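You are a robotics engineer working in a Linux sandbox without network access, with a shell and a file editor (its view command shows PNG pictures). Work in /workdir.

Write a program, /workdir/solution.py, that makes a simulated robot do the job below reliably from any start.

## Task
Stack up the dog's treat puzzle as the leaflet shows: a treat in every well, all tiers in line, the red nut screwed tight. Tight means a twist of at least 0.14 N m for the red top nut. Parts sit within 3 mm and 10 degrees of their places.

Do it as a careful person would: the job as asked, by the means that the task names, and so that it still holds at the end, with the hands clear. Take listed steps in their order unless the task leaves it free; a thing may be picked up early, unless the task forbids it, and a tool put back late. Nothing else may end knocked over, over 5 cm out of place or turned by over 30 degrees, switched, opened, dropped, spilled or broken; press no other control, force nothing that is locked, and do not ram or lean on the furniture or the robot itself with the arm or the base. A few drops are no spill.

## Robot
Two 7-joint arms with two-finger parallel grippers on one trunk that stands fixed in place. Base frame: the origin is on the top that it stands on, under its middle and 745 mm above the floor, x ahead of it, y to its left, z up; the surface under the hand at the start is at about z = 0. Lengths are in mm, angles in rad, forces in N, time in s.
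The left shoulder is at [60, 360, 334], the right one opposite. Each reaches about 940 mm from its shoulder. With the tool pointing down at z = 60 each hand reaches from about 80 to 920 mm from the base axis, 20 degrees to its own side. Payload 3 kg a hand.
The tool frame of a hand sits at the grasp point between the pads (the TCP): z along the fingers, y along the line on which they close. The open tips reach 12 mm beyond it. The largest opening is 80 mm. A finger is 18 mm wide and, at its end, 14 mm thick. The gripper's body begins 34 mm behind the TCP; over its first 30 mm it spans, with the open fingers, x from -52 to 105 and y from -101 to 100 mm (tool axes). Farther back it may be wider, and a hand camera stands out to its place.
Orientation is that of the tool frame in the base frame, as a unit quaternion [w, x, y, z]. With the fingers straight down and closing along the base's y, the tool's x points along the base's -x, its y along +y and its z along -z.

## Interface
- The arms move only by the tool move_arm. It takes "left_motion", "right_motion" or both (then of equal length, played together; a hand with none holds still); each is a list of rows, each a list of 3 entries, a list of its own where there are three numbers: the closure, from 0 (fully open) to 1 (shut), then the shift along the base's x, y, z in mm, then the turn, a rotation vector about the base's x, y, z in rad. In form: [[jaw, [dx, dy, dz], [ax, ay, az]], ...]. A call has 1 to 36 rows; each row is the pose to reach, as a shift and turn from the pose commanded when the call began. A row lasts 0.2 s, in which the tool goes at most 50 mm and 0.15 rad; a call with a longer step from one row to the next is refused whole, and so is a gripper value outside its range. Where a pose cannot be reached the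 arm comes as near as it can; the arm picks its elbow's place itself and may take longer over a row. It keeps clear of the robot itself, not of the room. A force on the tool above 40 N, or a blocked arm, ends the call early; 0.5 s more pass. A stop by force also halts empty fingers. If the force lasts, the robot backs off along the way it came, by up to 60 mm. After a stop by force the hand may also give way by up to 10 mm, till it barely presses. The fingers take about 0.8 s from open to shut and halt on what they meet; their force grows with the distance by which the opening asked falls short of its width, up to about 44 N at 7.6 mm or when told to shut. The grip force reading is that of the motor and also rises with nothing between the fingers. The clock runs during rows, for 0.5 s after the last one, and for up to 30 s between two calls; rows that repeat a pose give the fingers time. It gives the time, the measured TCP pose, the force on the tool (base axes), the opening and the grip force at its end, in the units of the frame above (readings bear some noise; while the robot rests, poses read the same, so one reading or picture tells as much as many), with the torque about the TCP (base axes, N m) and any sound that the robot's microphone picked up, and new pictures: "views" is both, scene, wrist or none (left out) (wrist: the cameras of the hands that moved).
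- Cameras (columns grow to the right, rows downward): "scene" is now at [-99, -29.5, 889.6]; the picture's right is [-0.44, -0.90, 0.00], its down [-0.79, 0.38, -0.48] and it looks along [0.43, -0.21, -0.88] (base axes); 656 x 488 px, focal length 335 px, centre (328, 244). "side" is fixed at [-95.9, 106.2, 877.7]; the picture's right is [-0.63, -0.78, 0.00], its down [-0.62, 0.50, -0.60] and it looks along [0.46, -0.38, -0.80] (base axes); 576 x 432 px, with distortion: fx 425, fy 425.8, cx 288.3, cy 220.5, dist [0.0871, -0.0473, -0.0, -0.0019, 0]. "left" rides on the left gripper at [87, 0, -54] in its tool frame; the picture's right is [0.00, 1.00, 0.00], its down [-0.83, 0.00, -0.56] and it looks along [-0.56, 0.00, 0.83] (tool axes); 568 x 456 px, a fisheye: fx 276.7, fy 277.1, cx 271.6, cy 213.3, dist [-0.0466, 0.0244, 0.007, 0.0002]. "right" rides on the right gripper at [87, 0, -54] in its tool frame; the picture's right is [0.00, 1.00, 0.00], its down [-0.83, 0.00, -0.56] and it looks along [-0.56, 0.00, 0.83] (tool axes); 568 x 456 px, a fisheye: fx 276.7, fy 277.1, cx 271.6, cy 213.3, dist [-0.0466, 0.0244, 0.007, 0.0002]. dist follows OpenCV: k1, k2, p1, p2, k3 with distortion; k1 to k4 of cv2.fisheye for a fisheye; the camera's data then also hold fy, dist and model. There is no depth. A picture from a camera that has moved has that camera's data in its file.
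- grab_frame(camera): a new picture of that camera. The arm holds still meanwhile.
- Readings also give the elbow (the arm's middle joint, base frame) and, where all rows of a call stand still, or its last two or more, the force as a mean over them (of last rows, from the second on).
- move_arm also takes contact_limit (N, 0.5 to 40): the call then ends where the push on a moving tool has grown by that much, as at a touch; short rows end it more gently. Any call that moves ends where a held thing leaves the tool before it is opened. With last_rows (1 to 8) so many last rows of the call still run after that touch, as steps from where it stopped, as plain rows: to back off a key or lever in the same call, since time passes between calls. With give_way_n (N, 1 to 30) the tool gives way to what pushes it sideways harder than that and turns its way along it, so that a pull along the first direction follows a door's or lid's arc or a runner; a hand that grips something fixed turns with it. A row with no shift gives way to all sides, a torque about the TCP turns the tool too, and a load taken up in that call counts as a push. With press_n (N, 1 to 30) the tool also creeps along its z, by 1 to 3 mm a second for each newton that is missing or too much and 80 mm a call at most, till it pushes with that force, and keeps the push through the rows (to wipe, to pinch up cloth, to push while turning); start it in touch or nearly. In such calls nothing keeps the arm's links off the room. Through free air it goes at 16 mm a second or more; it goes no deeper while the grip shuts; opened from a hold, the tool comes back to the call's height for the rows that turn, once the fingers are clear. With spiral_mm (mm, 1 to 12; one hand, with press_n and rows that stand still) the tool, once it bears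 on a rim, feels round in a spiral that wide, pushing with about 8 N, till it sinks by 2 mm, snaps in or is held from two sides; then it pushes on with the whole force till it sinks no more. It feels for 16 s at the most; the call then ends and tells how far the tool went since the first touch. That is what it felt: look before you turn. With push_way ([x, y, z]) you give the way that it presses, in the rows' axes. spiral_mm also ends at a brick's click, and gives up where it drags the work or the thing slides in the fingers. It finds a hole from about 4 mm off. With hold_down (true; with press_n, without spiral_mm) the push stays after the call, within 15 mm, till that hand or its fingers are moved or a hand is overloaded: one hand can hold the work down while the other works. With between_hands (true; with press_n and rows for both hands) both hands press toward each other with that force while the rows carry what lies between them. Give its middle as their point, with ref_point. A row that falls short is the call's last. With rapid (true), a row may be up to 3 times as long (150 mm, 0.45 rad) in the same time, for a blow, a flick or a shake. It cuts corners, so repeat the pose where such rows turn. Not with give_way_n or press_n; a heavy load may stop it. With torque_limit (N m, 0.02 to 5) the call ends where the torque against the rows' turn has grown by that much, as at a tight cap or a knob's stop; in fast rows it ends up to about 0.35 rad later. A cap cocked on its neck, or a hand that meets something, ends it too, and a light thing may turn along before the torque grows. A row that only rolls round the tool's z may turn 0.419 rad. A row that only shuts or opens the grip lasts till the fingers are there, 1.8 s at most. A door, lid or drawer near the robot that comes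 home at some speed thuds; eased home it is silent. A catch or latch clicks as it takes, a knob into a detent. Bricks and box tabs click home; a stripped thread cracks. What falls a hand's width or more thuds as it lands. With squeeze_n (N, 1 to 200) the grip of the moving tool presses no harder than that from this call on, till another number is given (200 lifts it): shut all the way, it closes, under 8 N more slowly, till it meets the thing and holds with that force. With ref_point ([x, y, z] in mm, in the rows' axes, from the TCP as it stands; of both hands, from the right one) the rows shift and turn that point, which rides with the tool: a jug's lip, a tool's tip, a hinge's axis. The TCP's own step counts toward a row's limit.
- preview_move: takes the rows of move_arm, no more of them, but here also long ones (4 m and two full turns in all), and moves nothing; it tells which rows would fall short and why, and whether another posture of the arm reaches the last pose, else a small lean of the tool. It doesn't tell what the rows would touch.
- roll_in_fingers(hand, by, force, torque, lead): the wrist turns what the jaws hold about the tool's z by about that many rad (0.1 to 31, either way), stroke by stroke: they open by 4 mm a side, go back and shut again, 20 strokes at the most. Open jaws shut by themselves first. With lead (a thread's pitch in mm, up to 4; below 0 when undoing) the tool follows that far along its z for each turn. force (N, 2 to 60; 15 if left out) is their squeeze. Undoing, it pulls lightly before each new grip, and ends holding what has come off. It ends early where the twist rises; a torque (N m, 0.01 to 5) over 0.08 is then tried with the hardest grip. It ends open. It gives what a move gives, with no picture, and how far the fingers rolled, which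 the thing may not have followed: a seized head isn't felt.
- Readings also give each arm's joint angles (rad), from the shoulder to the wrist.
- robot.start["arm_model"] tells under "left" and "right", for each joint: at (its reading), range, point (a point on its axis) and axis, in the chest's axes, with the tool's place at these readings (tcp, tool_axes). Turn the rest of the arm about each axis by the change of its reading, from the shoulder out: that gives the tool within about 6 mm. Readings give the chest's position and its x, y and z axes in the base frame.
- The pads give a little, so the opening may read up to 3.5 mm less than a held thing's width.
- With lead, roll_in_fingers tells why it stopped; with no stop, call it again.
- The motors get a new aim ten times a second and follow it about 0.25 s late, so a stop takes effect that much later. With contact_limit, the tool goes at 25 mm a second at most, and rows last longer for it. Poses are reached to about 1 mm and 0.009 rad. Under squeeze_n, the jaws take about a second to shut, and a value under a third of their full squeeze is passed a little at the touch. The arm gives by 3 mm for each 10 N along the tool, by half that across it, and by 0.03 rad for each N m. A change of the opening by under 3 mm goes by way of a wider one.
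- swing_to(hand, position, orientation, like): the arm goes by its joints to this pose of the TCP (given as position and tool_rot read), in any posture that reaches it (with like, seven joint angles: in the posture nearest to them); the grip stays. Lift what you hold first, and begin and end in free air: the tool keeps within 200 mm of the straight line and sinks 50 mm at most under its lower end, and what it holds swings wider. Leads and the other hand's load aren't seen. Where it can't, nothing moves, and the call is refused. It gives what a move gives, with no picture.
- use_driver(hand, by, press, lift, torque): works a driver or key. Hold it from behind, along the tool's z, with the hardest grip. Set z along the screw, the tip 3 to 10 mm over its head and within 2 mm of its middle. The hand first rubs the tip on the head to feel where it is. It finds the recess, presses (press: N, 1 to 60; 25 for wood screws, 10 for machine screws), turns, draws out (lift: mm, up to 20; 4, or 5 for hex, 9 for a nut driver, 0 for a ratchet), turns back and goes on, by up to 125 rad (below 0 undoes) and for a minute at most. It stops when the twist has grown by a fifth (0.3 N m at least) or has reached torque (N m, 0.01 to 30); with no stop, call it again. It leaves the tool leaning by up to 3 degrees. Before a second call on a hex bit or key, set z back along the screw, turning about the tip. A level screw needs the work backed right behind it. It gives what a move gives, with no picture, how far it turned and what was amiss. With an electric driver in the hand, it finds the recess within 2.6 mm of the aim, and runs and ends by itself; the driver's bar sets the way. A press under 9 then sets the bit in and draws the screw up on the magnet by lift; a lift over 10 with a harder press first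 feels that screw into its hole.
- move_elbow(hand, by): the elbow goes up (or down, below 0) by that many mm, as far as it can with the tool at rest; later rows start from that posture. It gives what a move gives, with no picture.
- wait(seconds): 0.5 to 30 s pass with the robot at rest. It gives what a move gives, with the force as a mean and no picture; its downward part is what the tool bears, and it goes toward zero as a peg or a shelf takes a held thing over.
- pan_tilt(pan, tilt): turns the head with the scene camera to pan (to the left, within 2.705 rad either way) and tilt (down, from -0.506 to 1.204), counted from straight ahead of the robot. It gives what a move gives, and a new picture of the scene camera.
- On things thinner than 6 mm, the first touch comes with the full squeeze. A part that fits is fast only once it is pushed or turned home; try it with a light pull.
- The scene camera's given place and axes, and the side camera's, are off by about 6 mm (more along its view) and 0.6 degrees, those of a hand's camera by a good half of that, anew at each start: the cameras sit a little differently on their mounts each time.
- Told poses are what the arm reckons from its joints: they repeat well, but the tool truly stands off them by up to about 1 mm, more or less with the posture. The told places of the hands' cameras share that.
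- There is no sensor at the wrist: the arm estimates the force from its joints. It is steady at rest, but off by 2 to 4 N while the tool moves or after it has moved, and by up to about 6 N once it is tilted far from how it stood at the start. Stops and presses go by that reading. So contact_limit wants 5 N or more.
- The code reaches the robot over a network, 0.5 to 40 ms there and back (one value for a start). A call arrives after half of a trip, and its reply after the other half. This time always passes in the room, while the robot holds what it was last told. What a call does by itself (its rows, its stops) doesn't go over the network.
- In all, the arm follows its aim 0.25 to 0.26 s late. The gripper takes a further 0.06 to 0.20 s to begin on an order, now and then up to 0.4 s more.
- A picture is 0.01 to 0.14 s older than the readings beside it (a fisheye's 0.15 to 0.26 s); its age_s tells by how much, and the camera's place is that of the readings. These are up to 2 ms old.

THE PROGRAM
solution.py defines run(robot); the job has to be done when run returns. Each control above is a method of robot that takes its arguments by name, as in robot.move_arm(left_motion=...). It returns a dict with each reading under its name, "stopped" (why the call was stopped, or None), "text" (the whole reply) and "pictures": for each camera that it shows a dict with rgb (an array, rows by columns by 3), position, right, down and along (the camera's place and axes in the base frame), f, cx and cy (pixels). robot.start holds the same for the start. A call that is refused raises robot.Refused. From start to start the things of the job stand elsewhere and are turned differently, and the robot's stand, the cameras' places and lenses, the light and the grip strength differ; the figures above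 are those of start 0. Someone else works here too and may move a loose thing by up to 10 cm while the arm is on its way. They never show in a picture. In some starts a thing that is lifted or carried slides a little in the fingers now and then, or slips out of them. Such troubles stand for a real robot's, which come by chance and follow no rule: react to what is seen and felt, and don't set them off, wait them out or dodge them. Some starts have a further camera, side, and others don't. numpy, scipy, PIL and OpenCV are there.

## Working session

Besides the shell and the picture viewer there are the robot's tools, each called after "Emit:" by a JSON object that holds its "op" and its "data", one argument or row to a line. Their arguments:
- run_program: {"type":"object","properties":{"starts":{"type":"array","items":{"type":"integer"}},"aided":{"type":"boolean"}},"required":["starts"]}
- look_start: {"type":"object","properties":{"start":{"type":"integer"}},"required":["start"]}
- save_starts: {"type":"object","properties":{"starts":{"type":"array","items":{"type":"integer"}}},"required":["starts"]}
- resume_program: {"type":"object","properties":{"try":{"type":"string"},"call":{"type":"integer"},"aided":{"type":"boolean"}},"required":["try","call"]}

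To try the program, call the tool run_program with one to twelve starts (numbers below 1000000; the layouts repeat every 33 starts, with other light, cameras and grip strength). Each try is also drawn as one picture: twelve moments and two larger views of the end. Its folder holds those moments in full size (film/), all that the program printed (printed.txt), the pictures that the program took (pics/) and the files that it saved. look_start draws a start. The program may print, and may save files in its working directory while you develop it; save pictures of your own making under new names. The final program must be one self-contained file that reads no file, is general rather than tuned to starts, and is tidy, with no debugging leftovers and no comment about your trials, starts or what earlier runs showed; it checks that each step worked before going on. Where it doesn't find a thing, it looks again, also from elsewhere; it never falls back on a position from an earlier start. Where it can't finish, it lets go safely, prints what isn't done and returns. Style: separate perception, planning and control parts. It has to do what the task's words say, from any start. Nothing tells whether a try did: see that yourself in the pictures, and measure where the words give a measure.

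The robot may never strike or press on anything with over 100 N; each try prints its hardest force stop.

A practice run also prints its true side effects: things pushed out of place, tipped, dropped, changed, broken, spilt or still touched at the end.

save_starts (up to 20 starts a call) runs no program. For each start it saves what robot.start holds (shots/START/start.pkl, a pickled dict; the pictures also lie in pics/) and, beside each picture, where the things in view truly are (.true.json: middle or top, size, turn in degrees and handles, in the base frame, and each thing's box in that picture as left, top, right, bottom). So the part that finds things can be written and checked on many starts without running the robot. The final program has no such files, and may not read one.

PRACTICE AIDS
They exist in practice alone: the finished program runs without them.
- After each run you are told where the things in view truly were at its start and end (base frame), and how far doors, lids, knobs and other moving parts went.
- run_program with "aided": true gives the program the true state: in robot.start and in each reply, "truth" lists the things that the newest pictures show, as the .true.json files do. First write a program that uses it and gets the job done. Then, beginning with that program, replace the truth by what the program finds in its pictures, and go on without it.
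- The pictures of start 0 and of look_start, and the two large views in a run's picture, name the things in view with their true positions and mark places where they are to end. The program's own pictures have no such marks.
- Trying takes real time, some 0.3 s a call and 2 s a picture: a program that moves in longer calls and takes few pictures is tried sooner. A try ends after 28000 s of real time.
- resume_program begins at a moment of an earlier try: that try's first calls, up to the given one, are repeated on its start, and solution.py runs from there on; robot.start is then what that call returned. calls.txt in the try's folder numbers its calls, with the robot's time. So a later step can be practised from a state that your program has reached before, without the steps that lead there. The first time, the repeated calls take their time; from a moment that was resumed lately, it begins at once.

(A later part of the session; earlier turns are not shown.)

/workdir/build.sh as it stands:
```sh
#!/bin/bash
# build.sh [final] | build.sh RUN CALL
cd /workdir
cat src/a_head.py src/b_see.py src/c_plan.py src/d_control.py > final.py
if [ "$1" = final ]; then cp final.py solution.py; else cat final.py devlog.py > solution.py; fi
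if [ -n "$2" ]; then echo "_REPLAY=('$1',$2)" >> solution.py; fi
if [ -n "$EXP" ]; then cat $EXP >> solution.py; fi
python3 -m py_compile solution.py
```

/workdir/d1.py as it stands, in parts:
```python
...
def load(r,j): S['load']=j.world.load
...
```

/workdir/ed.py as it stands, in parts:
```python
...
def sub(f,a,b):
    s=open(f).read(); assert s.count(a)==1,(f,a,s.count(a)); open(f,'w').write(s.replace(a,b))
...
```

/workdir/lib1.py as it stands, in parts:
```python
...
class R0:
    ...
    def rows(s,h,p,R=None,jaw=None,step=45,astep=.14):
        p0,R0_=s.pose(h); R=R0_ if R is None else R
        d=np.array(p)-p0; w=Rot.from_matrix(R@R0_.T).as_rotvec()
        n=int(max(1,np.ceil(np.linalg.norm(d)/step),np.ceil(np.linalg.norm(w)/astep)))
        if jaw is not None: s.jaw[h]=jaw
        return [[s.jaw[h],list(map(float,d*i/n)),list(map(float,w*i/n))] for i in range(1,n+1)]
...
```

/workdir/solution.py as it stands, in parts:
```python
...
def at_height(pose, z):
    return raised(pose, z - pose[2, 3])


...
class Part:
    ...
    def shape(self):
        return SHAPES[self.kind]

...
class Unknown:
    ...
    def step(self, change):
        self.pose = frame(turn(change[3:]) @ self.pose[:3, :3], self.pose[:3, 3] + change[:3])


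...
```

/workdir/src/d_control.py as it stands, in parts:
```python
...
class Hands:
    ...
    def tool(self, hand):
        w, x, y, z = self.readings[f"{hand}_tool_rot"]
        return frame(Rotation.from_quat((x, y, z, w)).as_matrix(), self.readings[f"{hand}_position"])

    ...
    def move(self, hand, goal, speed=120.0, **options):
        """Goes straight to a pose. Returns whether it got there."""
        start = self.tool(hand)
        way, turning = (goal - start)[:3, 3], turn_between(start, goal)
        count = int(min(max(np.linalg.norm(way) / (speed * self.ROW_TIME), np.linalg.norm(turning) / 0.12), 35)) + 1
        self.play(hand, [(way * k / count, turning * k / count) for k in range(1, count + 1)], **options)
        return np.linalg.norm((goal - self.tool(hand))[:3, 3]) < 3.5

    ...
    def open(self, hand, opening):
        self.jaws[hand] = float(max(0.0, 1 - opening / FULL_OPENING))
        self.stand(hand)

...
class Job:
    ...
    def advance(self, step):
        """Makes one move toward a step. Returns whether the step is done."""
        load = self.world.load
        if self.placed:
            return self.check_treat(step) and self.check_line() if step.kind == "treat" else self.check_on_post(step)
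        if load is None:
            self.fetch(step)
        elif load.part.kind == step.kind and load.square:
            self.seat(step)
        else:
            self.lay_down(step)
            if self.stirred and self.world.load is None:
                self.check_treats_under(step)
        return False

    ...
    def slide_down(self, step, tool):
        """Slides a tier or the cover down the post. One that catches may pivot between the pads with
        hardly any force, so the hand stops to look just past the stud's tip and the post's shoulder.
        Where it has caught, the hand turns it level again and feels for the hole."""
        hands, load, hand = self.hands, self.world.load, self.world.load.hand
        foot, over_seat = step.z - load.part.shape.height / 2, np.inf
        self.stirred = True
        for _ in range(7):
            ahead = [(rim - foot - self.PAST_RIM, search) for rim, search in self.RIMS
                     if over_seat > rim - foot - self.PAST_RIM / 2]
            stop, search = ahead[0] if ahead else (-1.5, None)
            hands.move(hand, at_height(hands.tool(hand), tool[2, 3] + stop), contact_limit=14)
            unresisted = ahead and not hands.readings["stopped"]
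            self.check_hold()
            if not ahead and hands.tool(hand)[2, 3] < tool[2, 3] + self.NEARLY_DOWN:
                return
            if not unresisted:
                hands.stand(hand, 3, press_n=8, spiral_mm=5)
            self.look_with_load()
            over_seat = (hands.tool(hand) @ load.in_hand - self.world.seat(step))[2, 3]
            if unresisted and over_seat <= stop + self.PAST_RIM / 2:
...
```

```bash
cd /workdir && ./build.sh final && cat > y21.py <<'EOF'
import pickle,sys,numpy as np
from scipy.spatial.transform import Rotation as R
np.set_printoptions(precision=1,suppress=True,linewidth=220)
def show(run,a,b):
    L=pickle.load(open(f'runs/{run}/log.pkl','rb')); print(run)
    for i in range(a,min(b,len(L))):
        n,k,o=L[i]
        if n=='move_arm':
            h='left' if 'left_motion' in k else 'right'; rows=k[h+'_motion']; w,x,y,z=o[h+'_tool_rot']; M=R.from_quat((x,y,z,w)).as_matrix()
            print(i,len(rows),np.array(rows[-1][1]),np.degrees(rows[-1][2]),{a:b for a,b in k.items() if 'motion' not in a},np.array(o[h+'_position']),'pitch %.1f roll %.1f yaw %.1f'%tuple(np.degrees([np.arcsin(M[2,0]),np.arcsin(M[2,1]),np.arctan2(M[1,0],M[0,0])])),o[h+'_wrist_force'],str(o['stopped'])[24:80])
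        if n=='grab_frame': print('      ',[(t['name'][:6],*t['centre'],t['yaw'],t['tilt']) for t in o.get('truth',[]) if any(k in t['name'] for k in ('base','teal'))])
show('054_start159',139,182); show('054_start166',139,156); show('054_start140',136,150);show('054_start165',136,153); show('054_start160',164,177)
EOF
python3 y21.py
```

```text
054_start159
139 4 [-60.2 -61.3 -10.9] [ 0.3 -0.2  0.2] {} [ 378.  -287.1  167.4] pitch 15.4 roll 0.3 yaw 135.1 [2.5, -1.0, 3.0] 
140 1 [ 2.3 -0.6  0. ] [0. 0. 0.] {} [ 380.4 -287.7  167.7] pitch 15.3 roll 0.3 yaw 135.2 [0.9, -0.4, 1.5] 
141 1 [  0.    0.  -23.9] [0. 0. 0.] {'contact_limit': 14} [ 380.5 -287.5  142.8] pitch 15.3 roll 0.3 yaw 135.2 [3.0, -0.5, 0.9] 
       [('teal p', 359.0, -267.0, 136.0, -45.0, 1), ('puzzle', 357.0, -265.0, 74.0, -45.0, 0)]
144 1 [  0.    0.  -13.2] [0. 0. 0.] {'contact_limit': 14} [ 379.9 -287.5  138.5] pitch 15.5 roll 0.1 yaw 135.3 [2.3, -0.2, -0.6] hand): the force on the tool changed by as much as was a
145 3 [0. 0. 0.] [0. 0. 0.] {'press_n': 8, 'spiral_mm': 5} [ 378.4 -285.4   66.2] pitch 14.1 roll 0.9 yaw 136.4 [5.1, -3.8, 3.6] 
       [('teal p', 357.0, -265.0, 60.0, -44.0, 2), ('puzzle', 357.0, -265.0, 74.0, -45.0, 0)]
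148 1 [-0.5 -0.3  1.9] [-2.  -0.6 -1.3] {} [ 378.  -285.1   67.5] pitch 12.3 roll 0.0 yaw 135.3 [2.2, -4.7, 0.0] 
149 1 [ 0.   0.  -8.9] [0. 0. 0.] {'contact_limit': 14} [ 377.6 -285.2   62.1] pitch 12.2 roll 0.1 yaw 135.3 [3.4, 0.0, 2.2] hand): the force on the tool passed its limit at 40 N (t
150 1 [0. 0. 0.] [0. 0. 0.] {} [ 377.5 -285.2   62. ] pitch 12.1 roll -0.0 yaw 135.3 [2.1, 1.4, 2.3] 
151 6 [  0.    0.  124.8] [0. 0. 0.] {} [ 377.3 -285.5  186.9] pitch 12.1 roll 0.1 yaw 135.3 [2.8, 1.1, 0.7] 
       [('teal p', 357.0, -265.0, 55.0, -44.0, 0), ('puzzle', 357.0, -265.0, 74.0, -45.0, 0)]
155 2 [ -0.3   0.  -40. ] [-0.1  0.  -0. ] {} [ 369.7 -253.3  140.5] pitch 16.9 roll 0.1 yaw -135.0 [1.6, -0.3, 2.0] 
       [('teal p', 357.0, -265.0, 55.0, -44.0, 0), ('puzzle', 357.0, -265.0, 74.0, -45.0, 0)]
158 2 [ 0.5  0.1 40.2] [-0.  -0.  -0.1] {} [ 369.4 -253.8  180.6] pitch 16.8 roll 0.1 yaw -135.0 [3.3, -1.9, 3.8] 
160 2 [  0.2   0.3 -39. ] [0.1 0.  0.1] {} [ 365.5 -263.7  141.6] pitch -0.1 roll 0.1 yaw 14.9 [2.4, -1.5, 2.5] 
       [('teal p', 357.0, -265.0, 55.0, -44.0, 0), ('puzzle', 357.0, -265.0, 74.0, -45.0, 0)]
163 2 [ 0.3  0.3 40.2] [ 0. -0. -0.] {} [ 365.6 -262.8  182.2] pitch -0.0 roll 0.1 yaw 14.9 [2.6, -0.5, 1.2] 
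165 1 [0. 0. 0.] [0. 0. 0.] {} [ 377.9 -286.3  167.1] pitch 12.4 roll -0.4 yaw 135.0 [1.4, -1.5, 1.3] 
166 1 [1.1 1.1 1.2] [ 0.2 -0.3  1.4] {} [ 379.5 -285.7  168.2] pitch 12.2 roll 0.3 yaw 136.1 [2.1, -0.7, 1.1] 
167 5 [  -0.4    0.5 -106.9] [-0.2  0.3  0.5] {'contact_limit': 9.0} [ 379.1 -285.    61.5] pitch 12.3 roll -0.3 yaw 136.6 [2.7, -1.0, 2.7] 
168 2 [0. 0. 0.] [0. 0. 0.] {'squeeze_n': 200} [ 379.1 -285.9   61.5] pitch 12.4 roll -0.2 yaw 136.7 [0.9, -0.4, 1.4] 
169 1 [-0.8 -1.   0. ] [ 0.1 -0.1 -1.8] {} [ 378.2 -285.9   61.6] pitch 12.5 roll -0.2 yaw 135.0 [3.0, 0.1, 1.4] 
170 4 [ 0.   0.  82.5] [0. 0. 0.] {'contact_limit': 14} [ 377.7 -286.7  144.1] pitch 12.5 roll -0.2 yaw 135.0 [2.8, -0.3, 0.3] 
       [('teal p', 356.0, -265.0, 137.0, -45.0, 0), ('puzzle', 357.0, -265.0, 74.0, -45.0, 0)]
173 1 [  0.    0.  -13.9] [0. 0. 0.] {'contact_limit': 14} [ 378.  -286.4  129.8] pitch 12.5 roll -0.2 yaw 135.0 [0.6, -1.0, 2.4] 
       [('teal p', 356.0, -265.0, 123.0, -45.0, 0), ('puzzle', 357.0, -265.0, 74.0, -45.0, 0)]
176 3 [  0.    0.  -71.4] [0. 0. 0.] {'contact_limit': 14} [ 379.  -286.1   61.7] pitch 12.4 roll -0.0 yaw 135.1 [1.3, -3.6, 2.4] hand): the force on the tool changed by as much as was a
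177 1 [0. 0. 0.] [0. 0. 0.] {} [ 378.1 -285.8   61.6] pitch 12.5 roll -0.2 yaw 135.0 [1.9, -2.1, 2.5] 
178 6 [  0.    0.  125.5] [0. 0. 0.] {} [ 378.1 -287.1  186.8] pitch 12.3 roll -0.2 yaw 135.0 [3.6, -0.8, 2.2] 
       [('teal p', 357.0, -264.0, 55.0, -45.0, 0), ('puzzle', 357.0, -265.0, 74.0, -45.0, 0)]
054_start166
139 1 [ 1.  -2.2  0. ] [0. 0. 0.] {} [ 336.3 -246.6  168.6] pitch 15.0 roll 0.4 yaw -44.6 [0.2, 0.0, -1.0] 
140 1 [  0.    0.  -23.3] [0. 0. 0.] {'contact_limit': 14} [ 336.1 -246.6  153.1] pitch 15.5 roll 0.3 yaw -44.5 [-0.1, 0.3, 0.8] and): the force on the tool changed by as much as was as
141 3 [0. 0. 0.] [0. 0. 0.] {'press_n': 8, 'spiral_mm': 5} [ 335.7 -244.4  140.8] pitch 15.0 roll 0.2 yaw -44.5 [0.5, 0.7, 0.0] and): it sank and bears again, or is held from two sides
       [('teal p', 358.0, -266.0, 133.0, 135.0, 0), ('puzzle', 357.0, -265.0, 74.0, -45.0, 0)]
144 1 [-0. -0.  1.] [-0.  -0.1  0. ] {} [ 336.  -244.5  141.5] pitch 15.0 roll 0.2 yaw -44.5 [2.0, -0.7, -1.2] 
145 1 [  0.   0. -10.] [0. 0. 0.] {'contact_limit': 14} [ 335.6 -244.2  140.4] pitch 15.2 roll 0.4 yaw -44.5 [0.8, 1.3, -0.1] and): the force on the tool changed by as much as was as
146 3 [0. 0. 0.] [0. 0. 0.] {'press_n': 8, 'spiral_mm': 5} [ 335.6 -244.3   71.9] pitch 14.5 roll 0.6 yaw -44.9 [-1.5, 2.1, 1.6] 
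       [('teal p', 358.0, -266.0, 64.0, 134.0, 0), ('puzzle', 357.0, -265.0, 74.0, -45.0, 0)]
149 1 [-0.2 -0.2  0.9] [ 0.1 -0.3  0.4] {} [ 335.3 -244.5   71.5] pitch 14.7 roll -0.1 yaw -44.4 [0.7, 1.7, 0.3] 
150 1 [  0.    0.  -11.9] [0. 0. 0.] {'contact_limit': 14} [ 335.6 -244.6   62.8] pitch 14.8 roll 0.1 yaw -44.5 [-0.8, 3.6, 4.6] 
151 1 [0. 0. 0.] [0. 0. 0.] {} [ 335.7 -244.7   62.9] pitch 14.8 roll 0.1 yaw -44.4 [2.2, 0.0, 0.0] 
152 6 [  0.    0.  125.4] [0. 0. 0.] {} [ 335.5 -244.7  185.8] pitch 14.8 roll 0.1 yaw -44.4 [0.1, -0.4, -1.0] 
       [('teal p', 358.0, -266.0, 55.0, 135.0, 0), ('puzzle', 357.0, -265.0, 74.0, -45.0, 0)]
054_start140
136 1 [1.4 1.9 0. ] [0. 0. 0.] {} [ 378.3 -284.1  168.3] pitch 15.3 roll 0.1 yaw 135.1 [-0.3, 0.2, -1.3] 
137 1 [  0.    0.  -23.3] [0. 0. 0.] {'contact_limit': 14} [ 378.5 -284.5  145. ] pitch 15.2 roll 0.2 yaw 135.1 [-0.4, -0.1, 0.4] 
       [('teal p', 357.0, -264.0, 138.0, -45.0, 1), ('puzzle', 357.0, -265.0, 74.0, -45.0, 0)]
140 1 [  0.   0. -14.] [0. 0. 0.] {'contact_limit': 14} [ 378.4 -284.8  139.3] pitch 15.2 roll 0.1 yaw 135.2 [-0.4, -1.4, -0.8] hand): the force on the tool changed by as much as was a
141 3 [0. 0. 0.] [0. 0. 0.] {'press_n': 8, 'spiral_mm': 5} [ 377.3 -285.4   81.2] pitch 16.0 roll 1.5 yaw 134.3 [2.0, -1.9, 2.0] 
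       [('teal p', 357.0, -265.0, 75.0, -46.0, 2), ('puzzle', 357.0, -265.0, 74.0, -45.0, 0)]
144 1 [0.5 0.7 1.6] [-1.9  0.3  1.4] {} [ 377.6 -284.8   82. ] pitch 14.8 roll -0.0 yaw 135.0 [3.0, -0.7, -1.5] 
145 1 [  0.    0.  -22.5] [0. 0. 0.] {'contact_limit': 14} [ 377.6 -284.5   62.2] pitch 14.9 roll -0.1 yaw 135.0 [2.2, 0.7, 5.7] 
146 1 [0. 0. 0.] [0. 0. 0.] {} [ 377.5 -284.5   62.1] pitch 14.9 roll 0.0 yaw 134.9 [-0.3, 1.1, 1.2] 
147 6 [  0.    0.  125.9] [0. 0. 0.] {} [ 376.4 -284.7  186. ] pitch 14.9 roll -0.3 yaw 135.4 [-0.1, 0.2, -0.7] 
       [('teal p', 356.0, -265.0, 55.0, -45.0, 0), ('puzzle', 357.0, -265.0, 74.0, -45.0, 0)]
054_start165
136 1 [ 1.7 -1.7  0. ] [0. 0. 0.] {} [ 379.2 -289.3  168.5] pitch 15.3 roll 0.1 yaw 135.1 [0.3, 1.9, -1.8] 
137 1 [  0.    0.  -23.4] [0. 0. 0.] {'contact_limit': 14} [ 379.1 -289.   145.1] pitch 15.3 roll 0.1 yaw 135.1 [1.0, 1.7, -1.3] 
       [('teal p', 358.0, -268.0, 137.0, 135.0, 0), ('puzzle', 357.0, -265.0, 74.0, -45.0, 0)]
140 1 [  0.    0.  -14.1] [0. 0. 0.] {'contact_limit': 14} [ 378.8 -287.9  131.3] pitch 15.4 roll 0.3 yaw 134.7 [-0.6, 7.9, 0.5] 
       [('teal p', 357.0, -266.0, 126.0, 135.0, 5), ('puzzle', 357.0, -265.0, 74.0, -45.0, 0)]
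143 3 [  0.    0.  -71.6] [0. 0. 0.] {'contact_limit': 14} [ 378.7 -287.1  120.9] pitch 15.7 roll 0.3 yaw 134.9 [-1.4, 5.5, -1.1] hand): the force on the tool changed by as much as was a
144 3 [0. 0. 0.] [0. 0. 0.] {'press_n': 8, 'spiral_mm': 5} [ 379.7 -286.   112.1] pitch 15.4 roll 0.2 yaw 138.4 [0.1, 0.7, 1.5] hand): it sank and bears again, or is held from two side
       [('teal p', 357.0, -265.0, 106.0, 138.0, 4), ('puzzle', 357.0, -265.0, 74.0, -45.0, 0)]
147 1 [-1.4 -1.   2.9] [-2.7 -2.5 -3.2] {} [ 378.8 -286.4  114.7] pitch 12.1 roll 0.1 yaw 135.3 [-0.3, 1.7, -1.8] 
148 3 [  0.    0.  -54.7] [0. 0. 0.] {'contact_limit': 14} [ 378.4 -286.2   63.3] pitch 12.0 roll 0.0 yaw 135.3 [0.5, 2.7, 0.6] hand): the force on the tool changed by as much as was a
149 1 [0. 0. 0.] [0. 0. 0.] {} [ 378.4 -286.3   63.2] pitch 12.0 roll 0.0 yaw 135.3 [1.4, 2.5, -0.8] 
150 6 [  0.    0.  124.9] [0. 0. 0.] {} [ 377.9 -287.6  188.8] pitch 11.8 roll -0.0 yaw 135.2 [-0.5, 2.5, -1.1] 
       [('teal p', 357.0, -265.0, 55.0, 135.0, 0), ('puzzle', 357.0, -265.0, 74.0, -45.0, 0)]
054_start160
164 1 [-0.7 -2.3  0. ] [0. 0. 0.] {} [ 378.4 -288.5  167.1] pitch 15.7 roll -0.2 yaw 135.0 [-1.5, 1.4, -1.9] 
165 1 [  0.    0.  -22.9] [0. 0. 0.] {'contact_limit': 14} [ 378.  -288.8  144.2] pitch 15.8 roll -0.1 yaw 134.9 [-0.4, 1.8, -3.3] 
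       [('teal p', 357.0, -268.0, 137.0, -45.0, 1), ('puzzle', 357.0, -265.0, 74.0, -45.0, 0)]
168 1 [  0.    0.  -14.3] [0. 0. 0.] {'contact_limit': 14} [ 378.2 -288.6  139.6] pitch 16.2 roll -0.0 yaw 134.8 [-1.2, 1.4, 0.4] hand): the force on the tool changed by as much as was a
169 3 [0. 0. 0.] [0. 0. 0.] {'press_n': 8, 'spiral_mm': 5} [ 378.3 -286.1  118.6] pitch 15.6 roll 0.3 yaw 134.3 [-1.8, -0.3, -0.1] hand): it sank and bears again, or is held from two side
       [('teal p', 357.0, -265.0, 113.0, -46.0, 4), ('puzzle', 357.0, -265.0, 74.0, -45.0, 0)]
172 1 [0.1 0.5 2.8] [-2.7 -2.2  0.8] {} [ 378.7 -286.1  121.4] pitch 12.2 roll -0.2 yaw 134.9 [-0.5, 1.7, -1.1] 
173 3 [  0.    0.  -62.9] [0. 0. 0.] {'contact_limit': 14} [ 378.9 -285.8   62.7] pitch 12.2 roll -0.1 yaw 135.1 [-0.1, 1.4, 0.1] hand): the force on the tool changed by as much as was a
174 1 [0. 0. 0.] [0. 0. 0.] {} [ 379.  -285.8   62.7] pitch 12.2 roll -0.1 yaw 135.1 [0.4, -0.1, -0.3] 
175 6 [  0.    0.  124.5] [0. 0. 0.] {} [ 378.3 -285.8  187.5] pitch 12.0 roll -0.1 yaw 134.9 [-0.7, 0.3, -1.2] 
```

```bash
cd /workdir && cat > e4.py <<'EOF'
from ed import *
sub(D,'''        foot, over_seat = step.z - load.part.shape.height / 2, np.inf
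''','''        foot, over_seat = step.z - load.part.shape.height / 2, (hands.tool(hand) - tool)[2, 3]
''')
sub(D,'''            hands.move(hand, at_height(hands.tool(hand), tool[2, 3] + stop), contact_limit=14)
''','''            hands.move(hand, at_height(hands.tool(hand), tool[2, 3] + stop), speed=max(over_seat, 8), contact_limit=14)
''')
sub(D,'''            if self.stirred and self.world.load is None:
''','''            if self.stirred and load.part.kind == step.kind and self.world.load is None:
''')
EOF
python3 e4.py; awk 'length>120' src/*.py; ./build.sh final; diff src_050/d_control.py src/d_control.py; md5sum solution.py; tail -12 solution.py
```

```text
54a55,59
>     def circle(self, hand, radius, sink):
>         """Goes twice round a level circle, sinking all the while, and ends under where it began."""
>         ways = [about_z(4 * np.pi * share) @ (radius, 0, -sink * share) for share in np.linspace(0, 1, 30)]
>         self.play(hand, [(way, np.zeros(3)) for way in (*ways, -sink * UP)])
> 
86c91,92
<     CENTRED, DOWN, NEARLY_DOWN = 1.6, 4.5, 6.0  # mm
---
>     CENTRED, DOWN, NEARLY_DOWN, PAST_RIM = 1.6, 4.5, 6.0, 9.0  # mm
>     RIMS = ((POST_TOP, 3.5), (POST_TOP - STUD.height, 1.8))  # where a slab may catch, and how wide to search there
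98a105
>         self.stirred = False  # whether the slab of this step has been down on the post, over the treats
104c111
<             self.placed, self.mends = None, 0
---
>             self.placed, self.mends, self.stirred = None, 0, False
129a137,138
>             if self.stirred and load.part.kind == step.kind and self.world.load is None:
>                 self.check_treats_under(step)
506,507c515,517
<         """Slides a tier or the cover down the post. Where it catches, it pivots between the pads:
<         the hand then feels for the hole, and turns it level and into line again."""
---
>         """Slides a tier or the cover down the post. One that catches may pivot between the pads with
>         hardly any force, so the hand stops to look just past the stud's tip and the post's shoulder.
>         Where it has caught, the hand turns it level again and feels for the hole."""
509,510c519,526
<         for _ in range(4):
<             hands.move(hand, at_height(hands.tool(hand), tool[2, 3] - 1.5), contact_limit=14)
---
>         foot, over_seat = step.z - load.part.shape.height / 2, (hands.tool(hand) - tool)[2, 3]
>         self.stirred = True
>         for _ in range(7):
>             ahead = [(rim - foot - self.PAST_RIM, search) for rim, search in self.RIMS
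>                      if over_seat > rim - foot - self.PAST_RIM / 2]
>             stop, search = ahead[0] if ahead else (-1.5, None)
>             hands.move(hand, at_height(hands.tool(hand), tool[2, 3] + stop), speed=max(over_seat, 8), contact_limit=14)
>             unresisted = ahead and not hands.readings["stopped"]
512c528
<             if hands.tool(hand)[2, 3] < tool[2, 3] + self.NEARLY_DOWN:
---
>             if not ahead and hands.tool(hand)[2, 3] < tool[2, 3] + self.NEARLY_DOWN:
514c530,531
<             hands.stand(hand, 3, press_n=8, spiral_mm=5)
---
>             if not unresisted:
>                 hands.stand(hand, 3, press_n=8, spiral_mm=5)
515a533,535
>             over_seat = (hands.tool(hand) @ load.in_hand - self.world.seat(step))[2, 3]
>             if unresisted and over_seat <= stop + self.PAST_RIM / 2:
>                 continue
518a539,540
>             if unresisted:
>                 hands.circle(hand, search, 4)
571a594,605
> 
>     def check_treats_under(self, slab_step):
>         """Goes through the steps of the two treats again that a slab may have stirred."""
>         self.stirred = False
>         for part, (load, step) in list(self.seatings.items()):
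>             if step.kind == "treat" and slab_step.z - step.z < 25 and part.seated and part in self.world.parts:
>                 self.steps.insert(0, step)
>                 self.look_with_either(part.pose[:3, 3], 170, [], (0, 17))
>                 self.placed = load
>                 self.persist(self.advance, step)
>                 self.steps.pop(0)
>         self.placed = None
b4723b4e595c04d02ba250952b23315f  solution.py
        self.grip(load)
        hands.move(hand, at_height(tool, hands.tool(hand)[2, 3]))
        return top, tool


def run(robot):
    job = Job(robot)
    try:
        job.work()
    except Exception as trouble:
        print(f"Giving up: {trouble}")
    job.finish()
```

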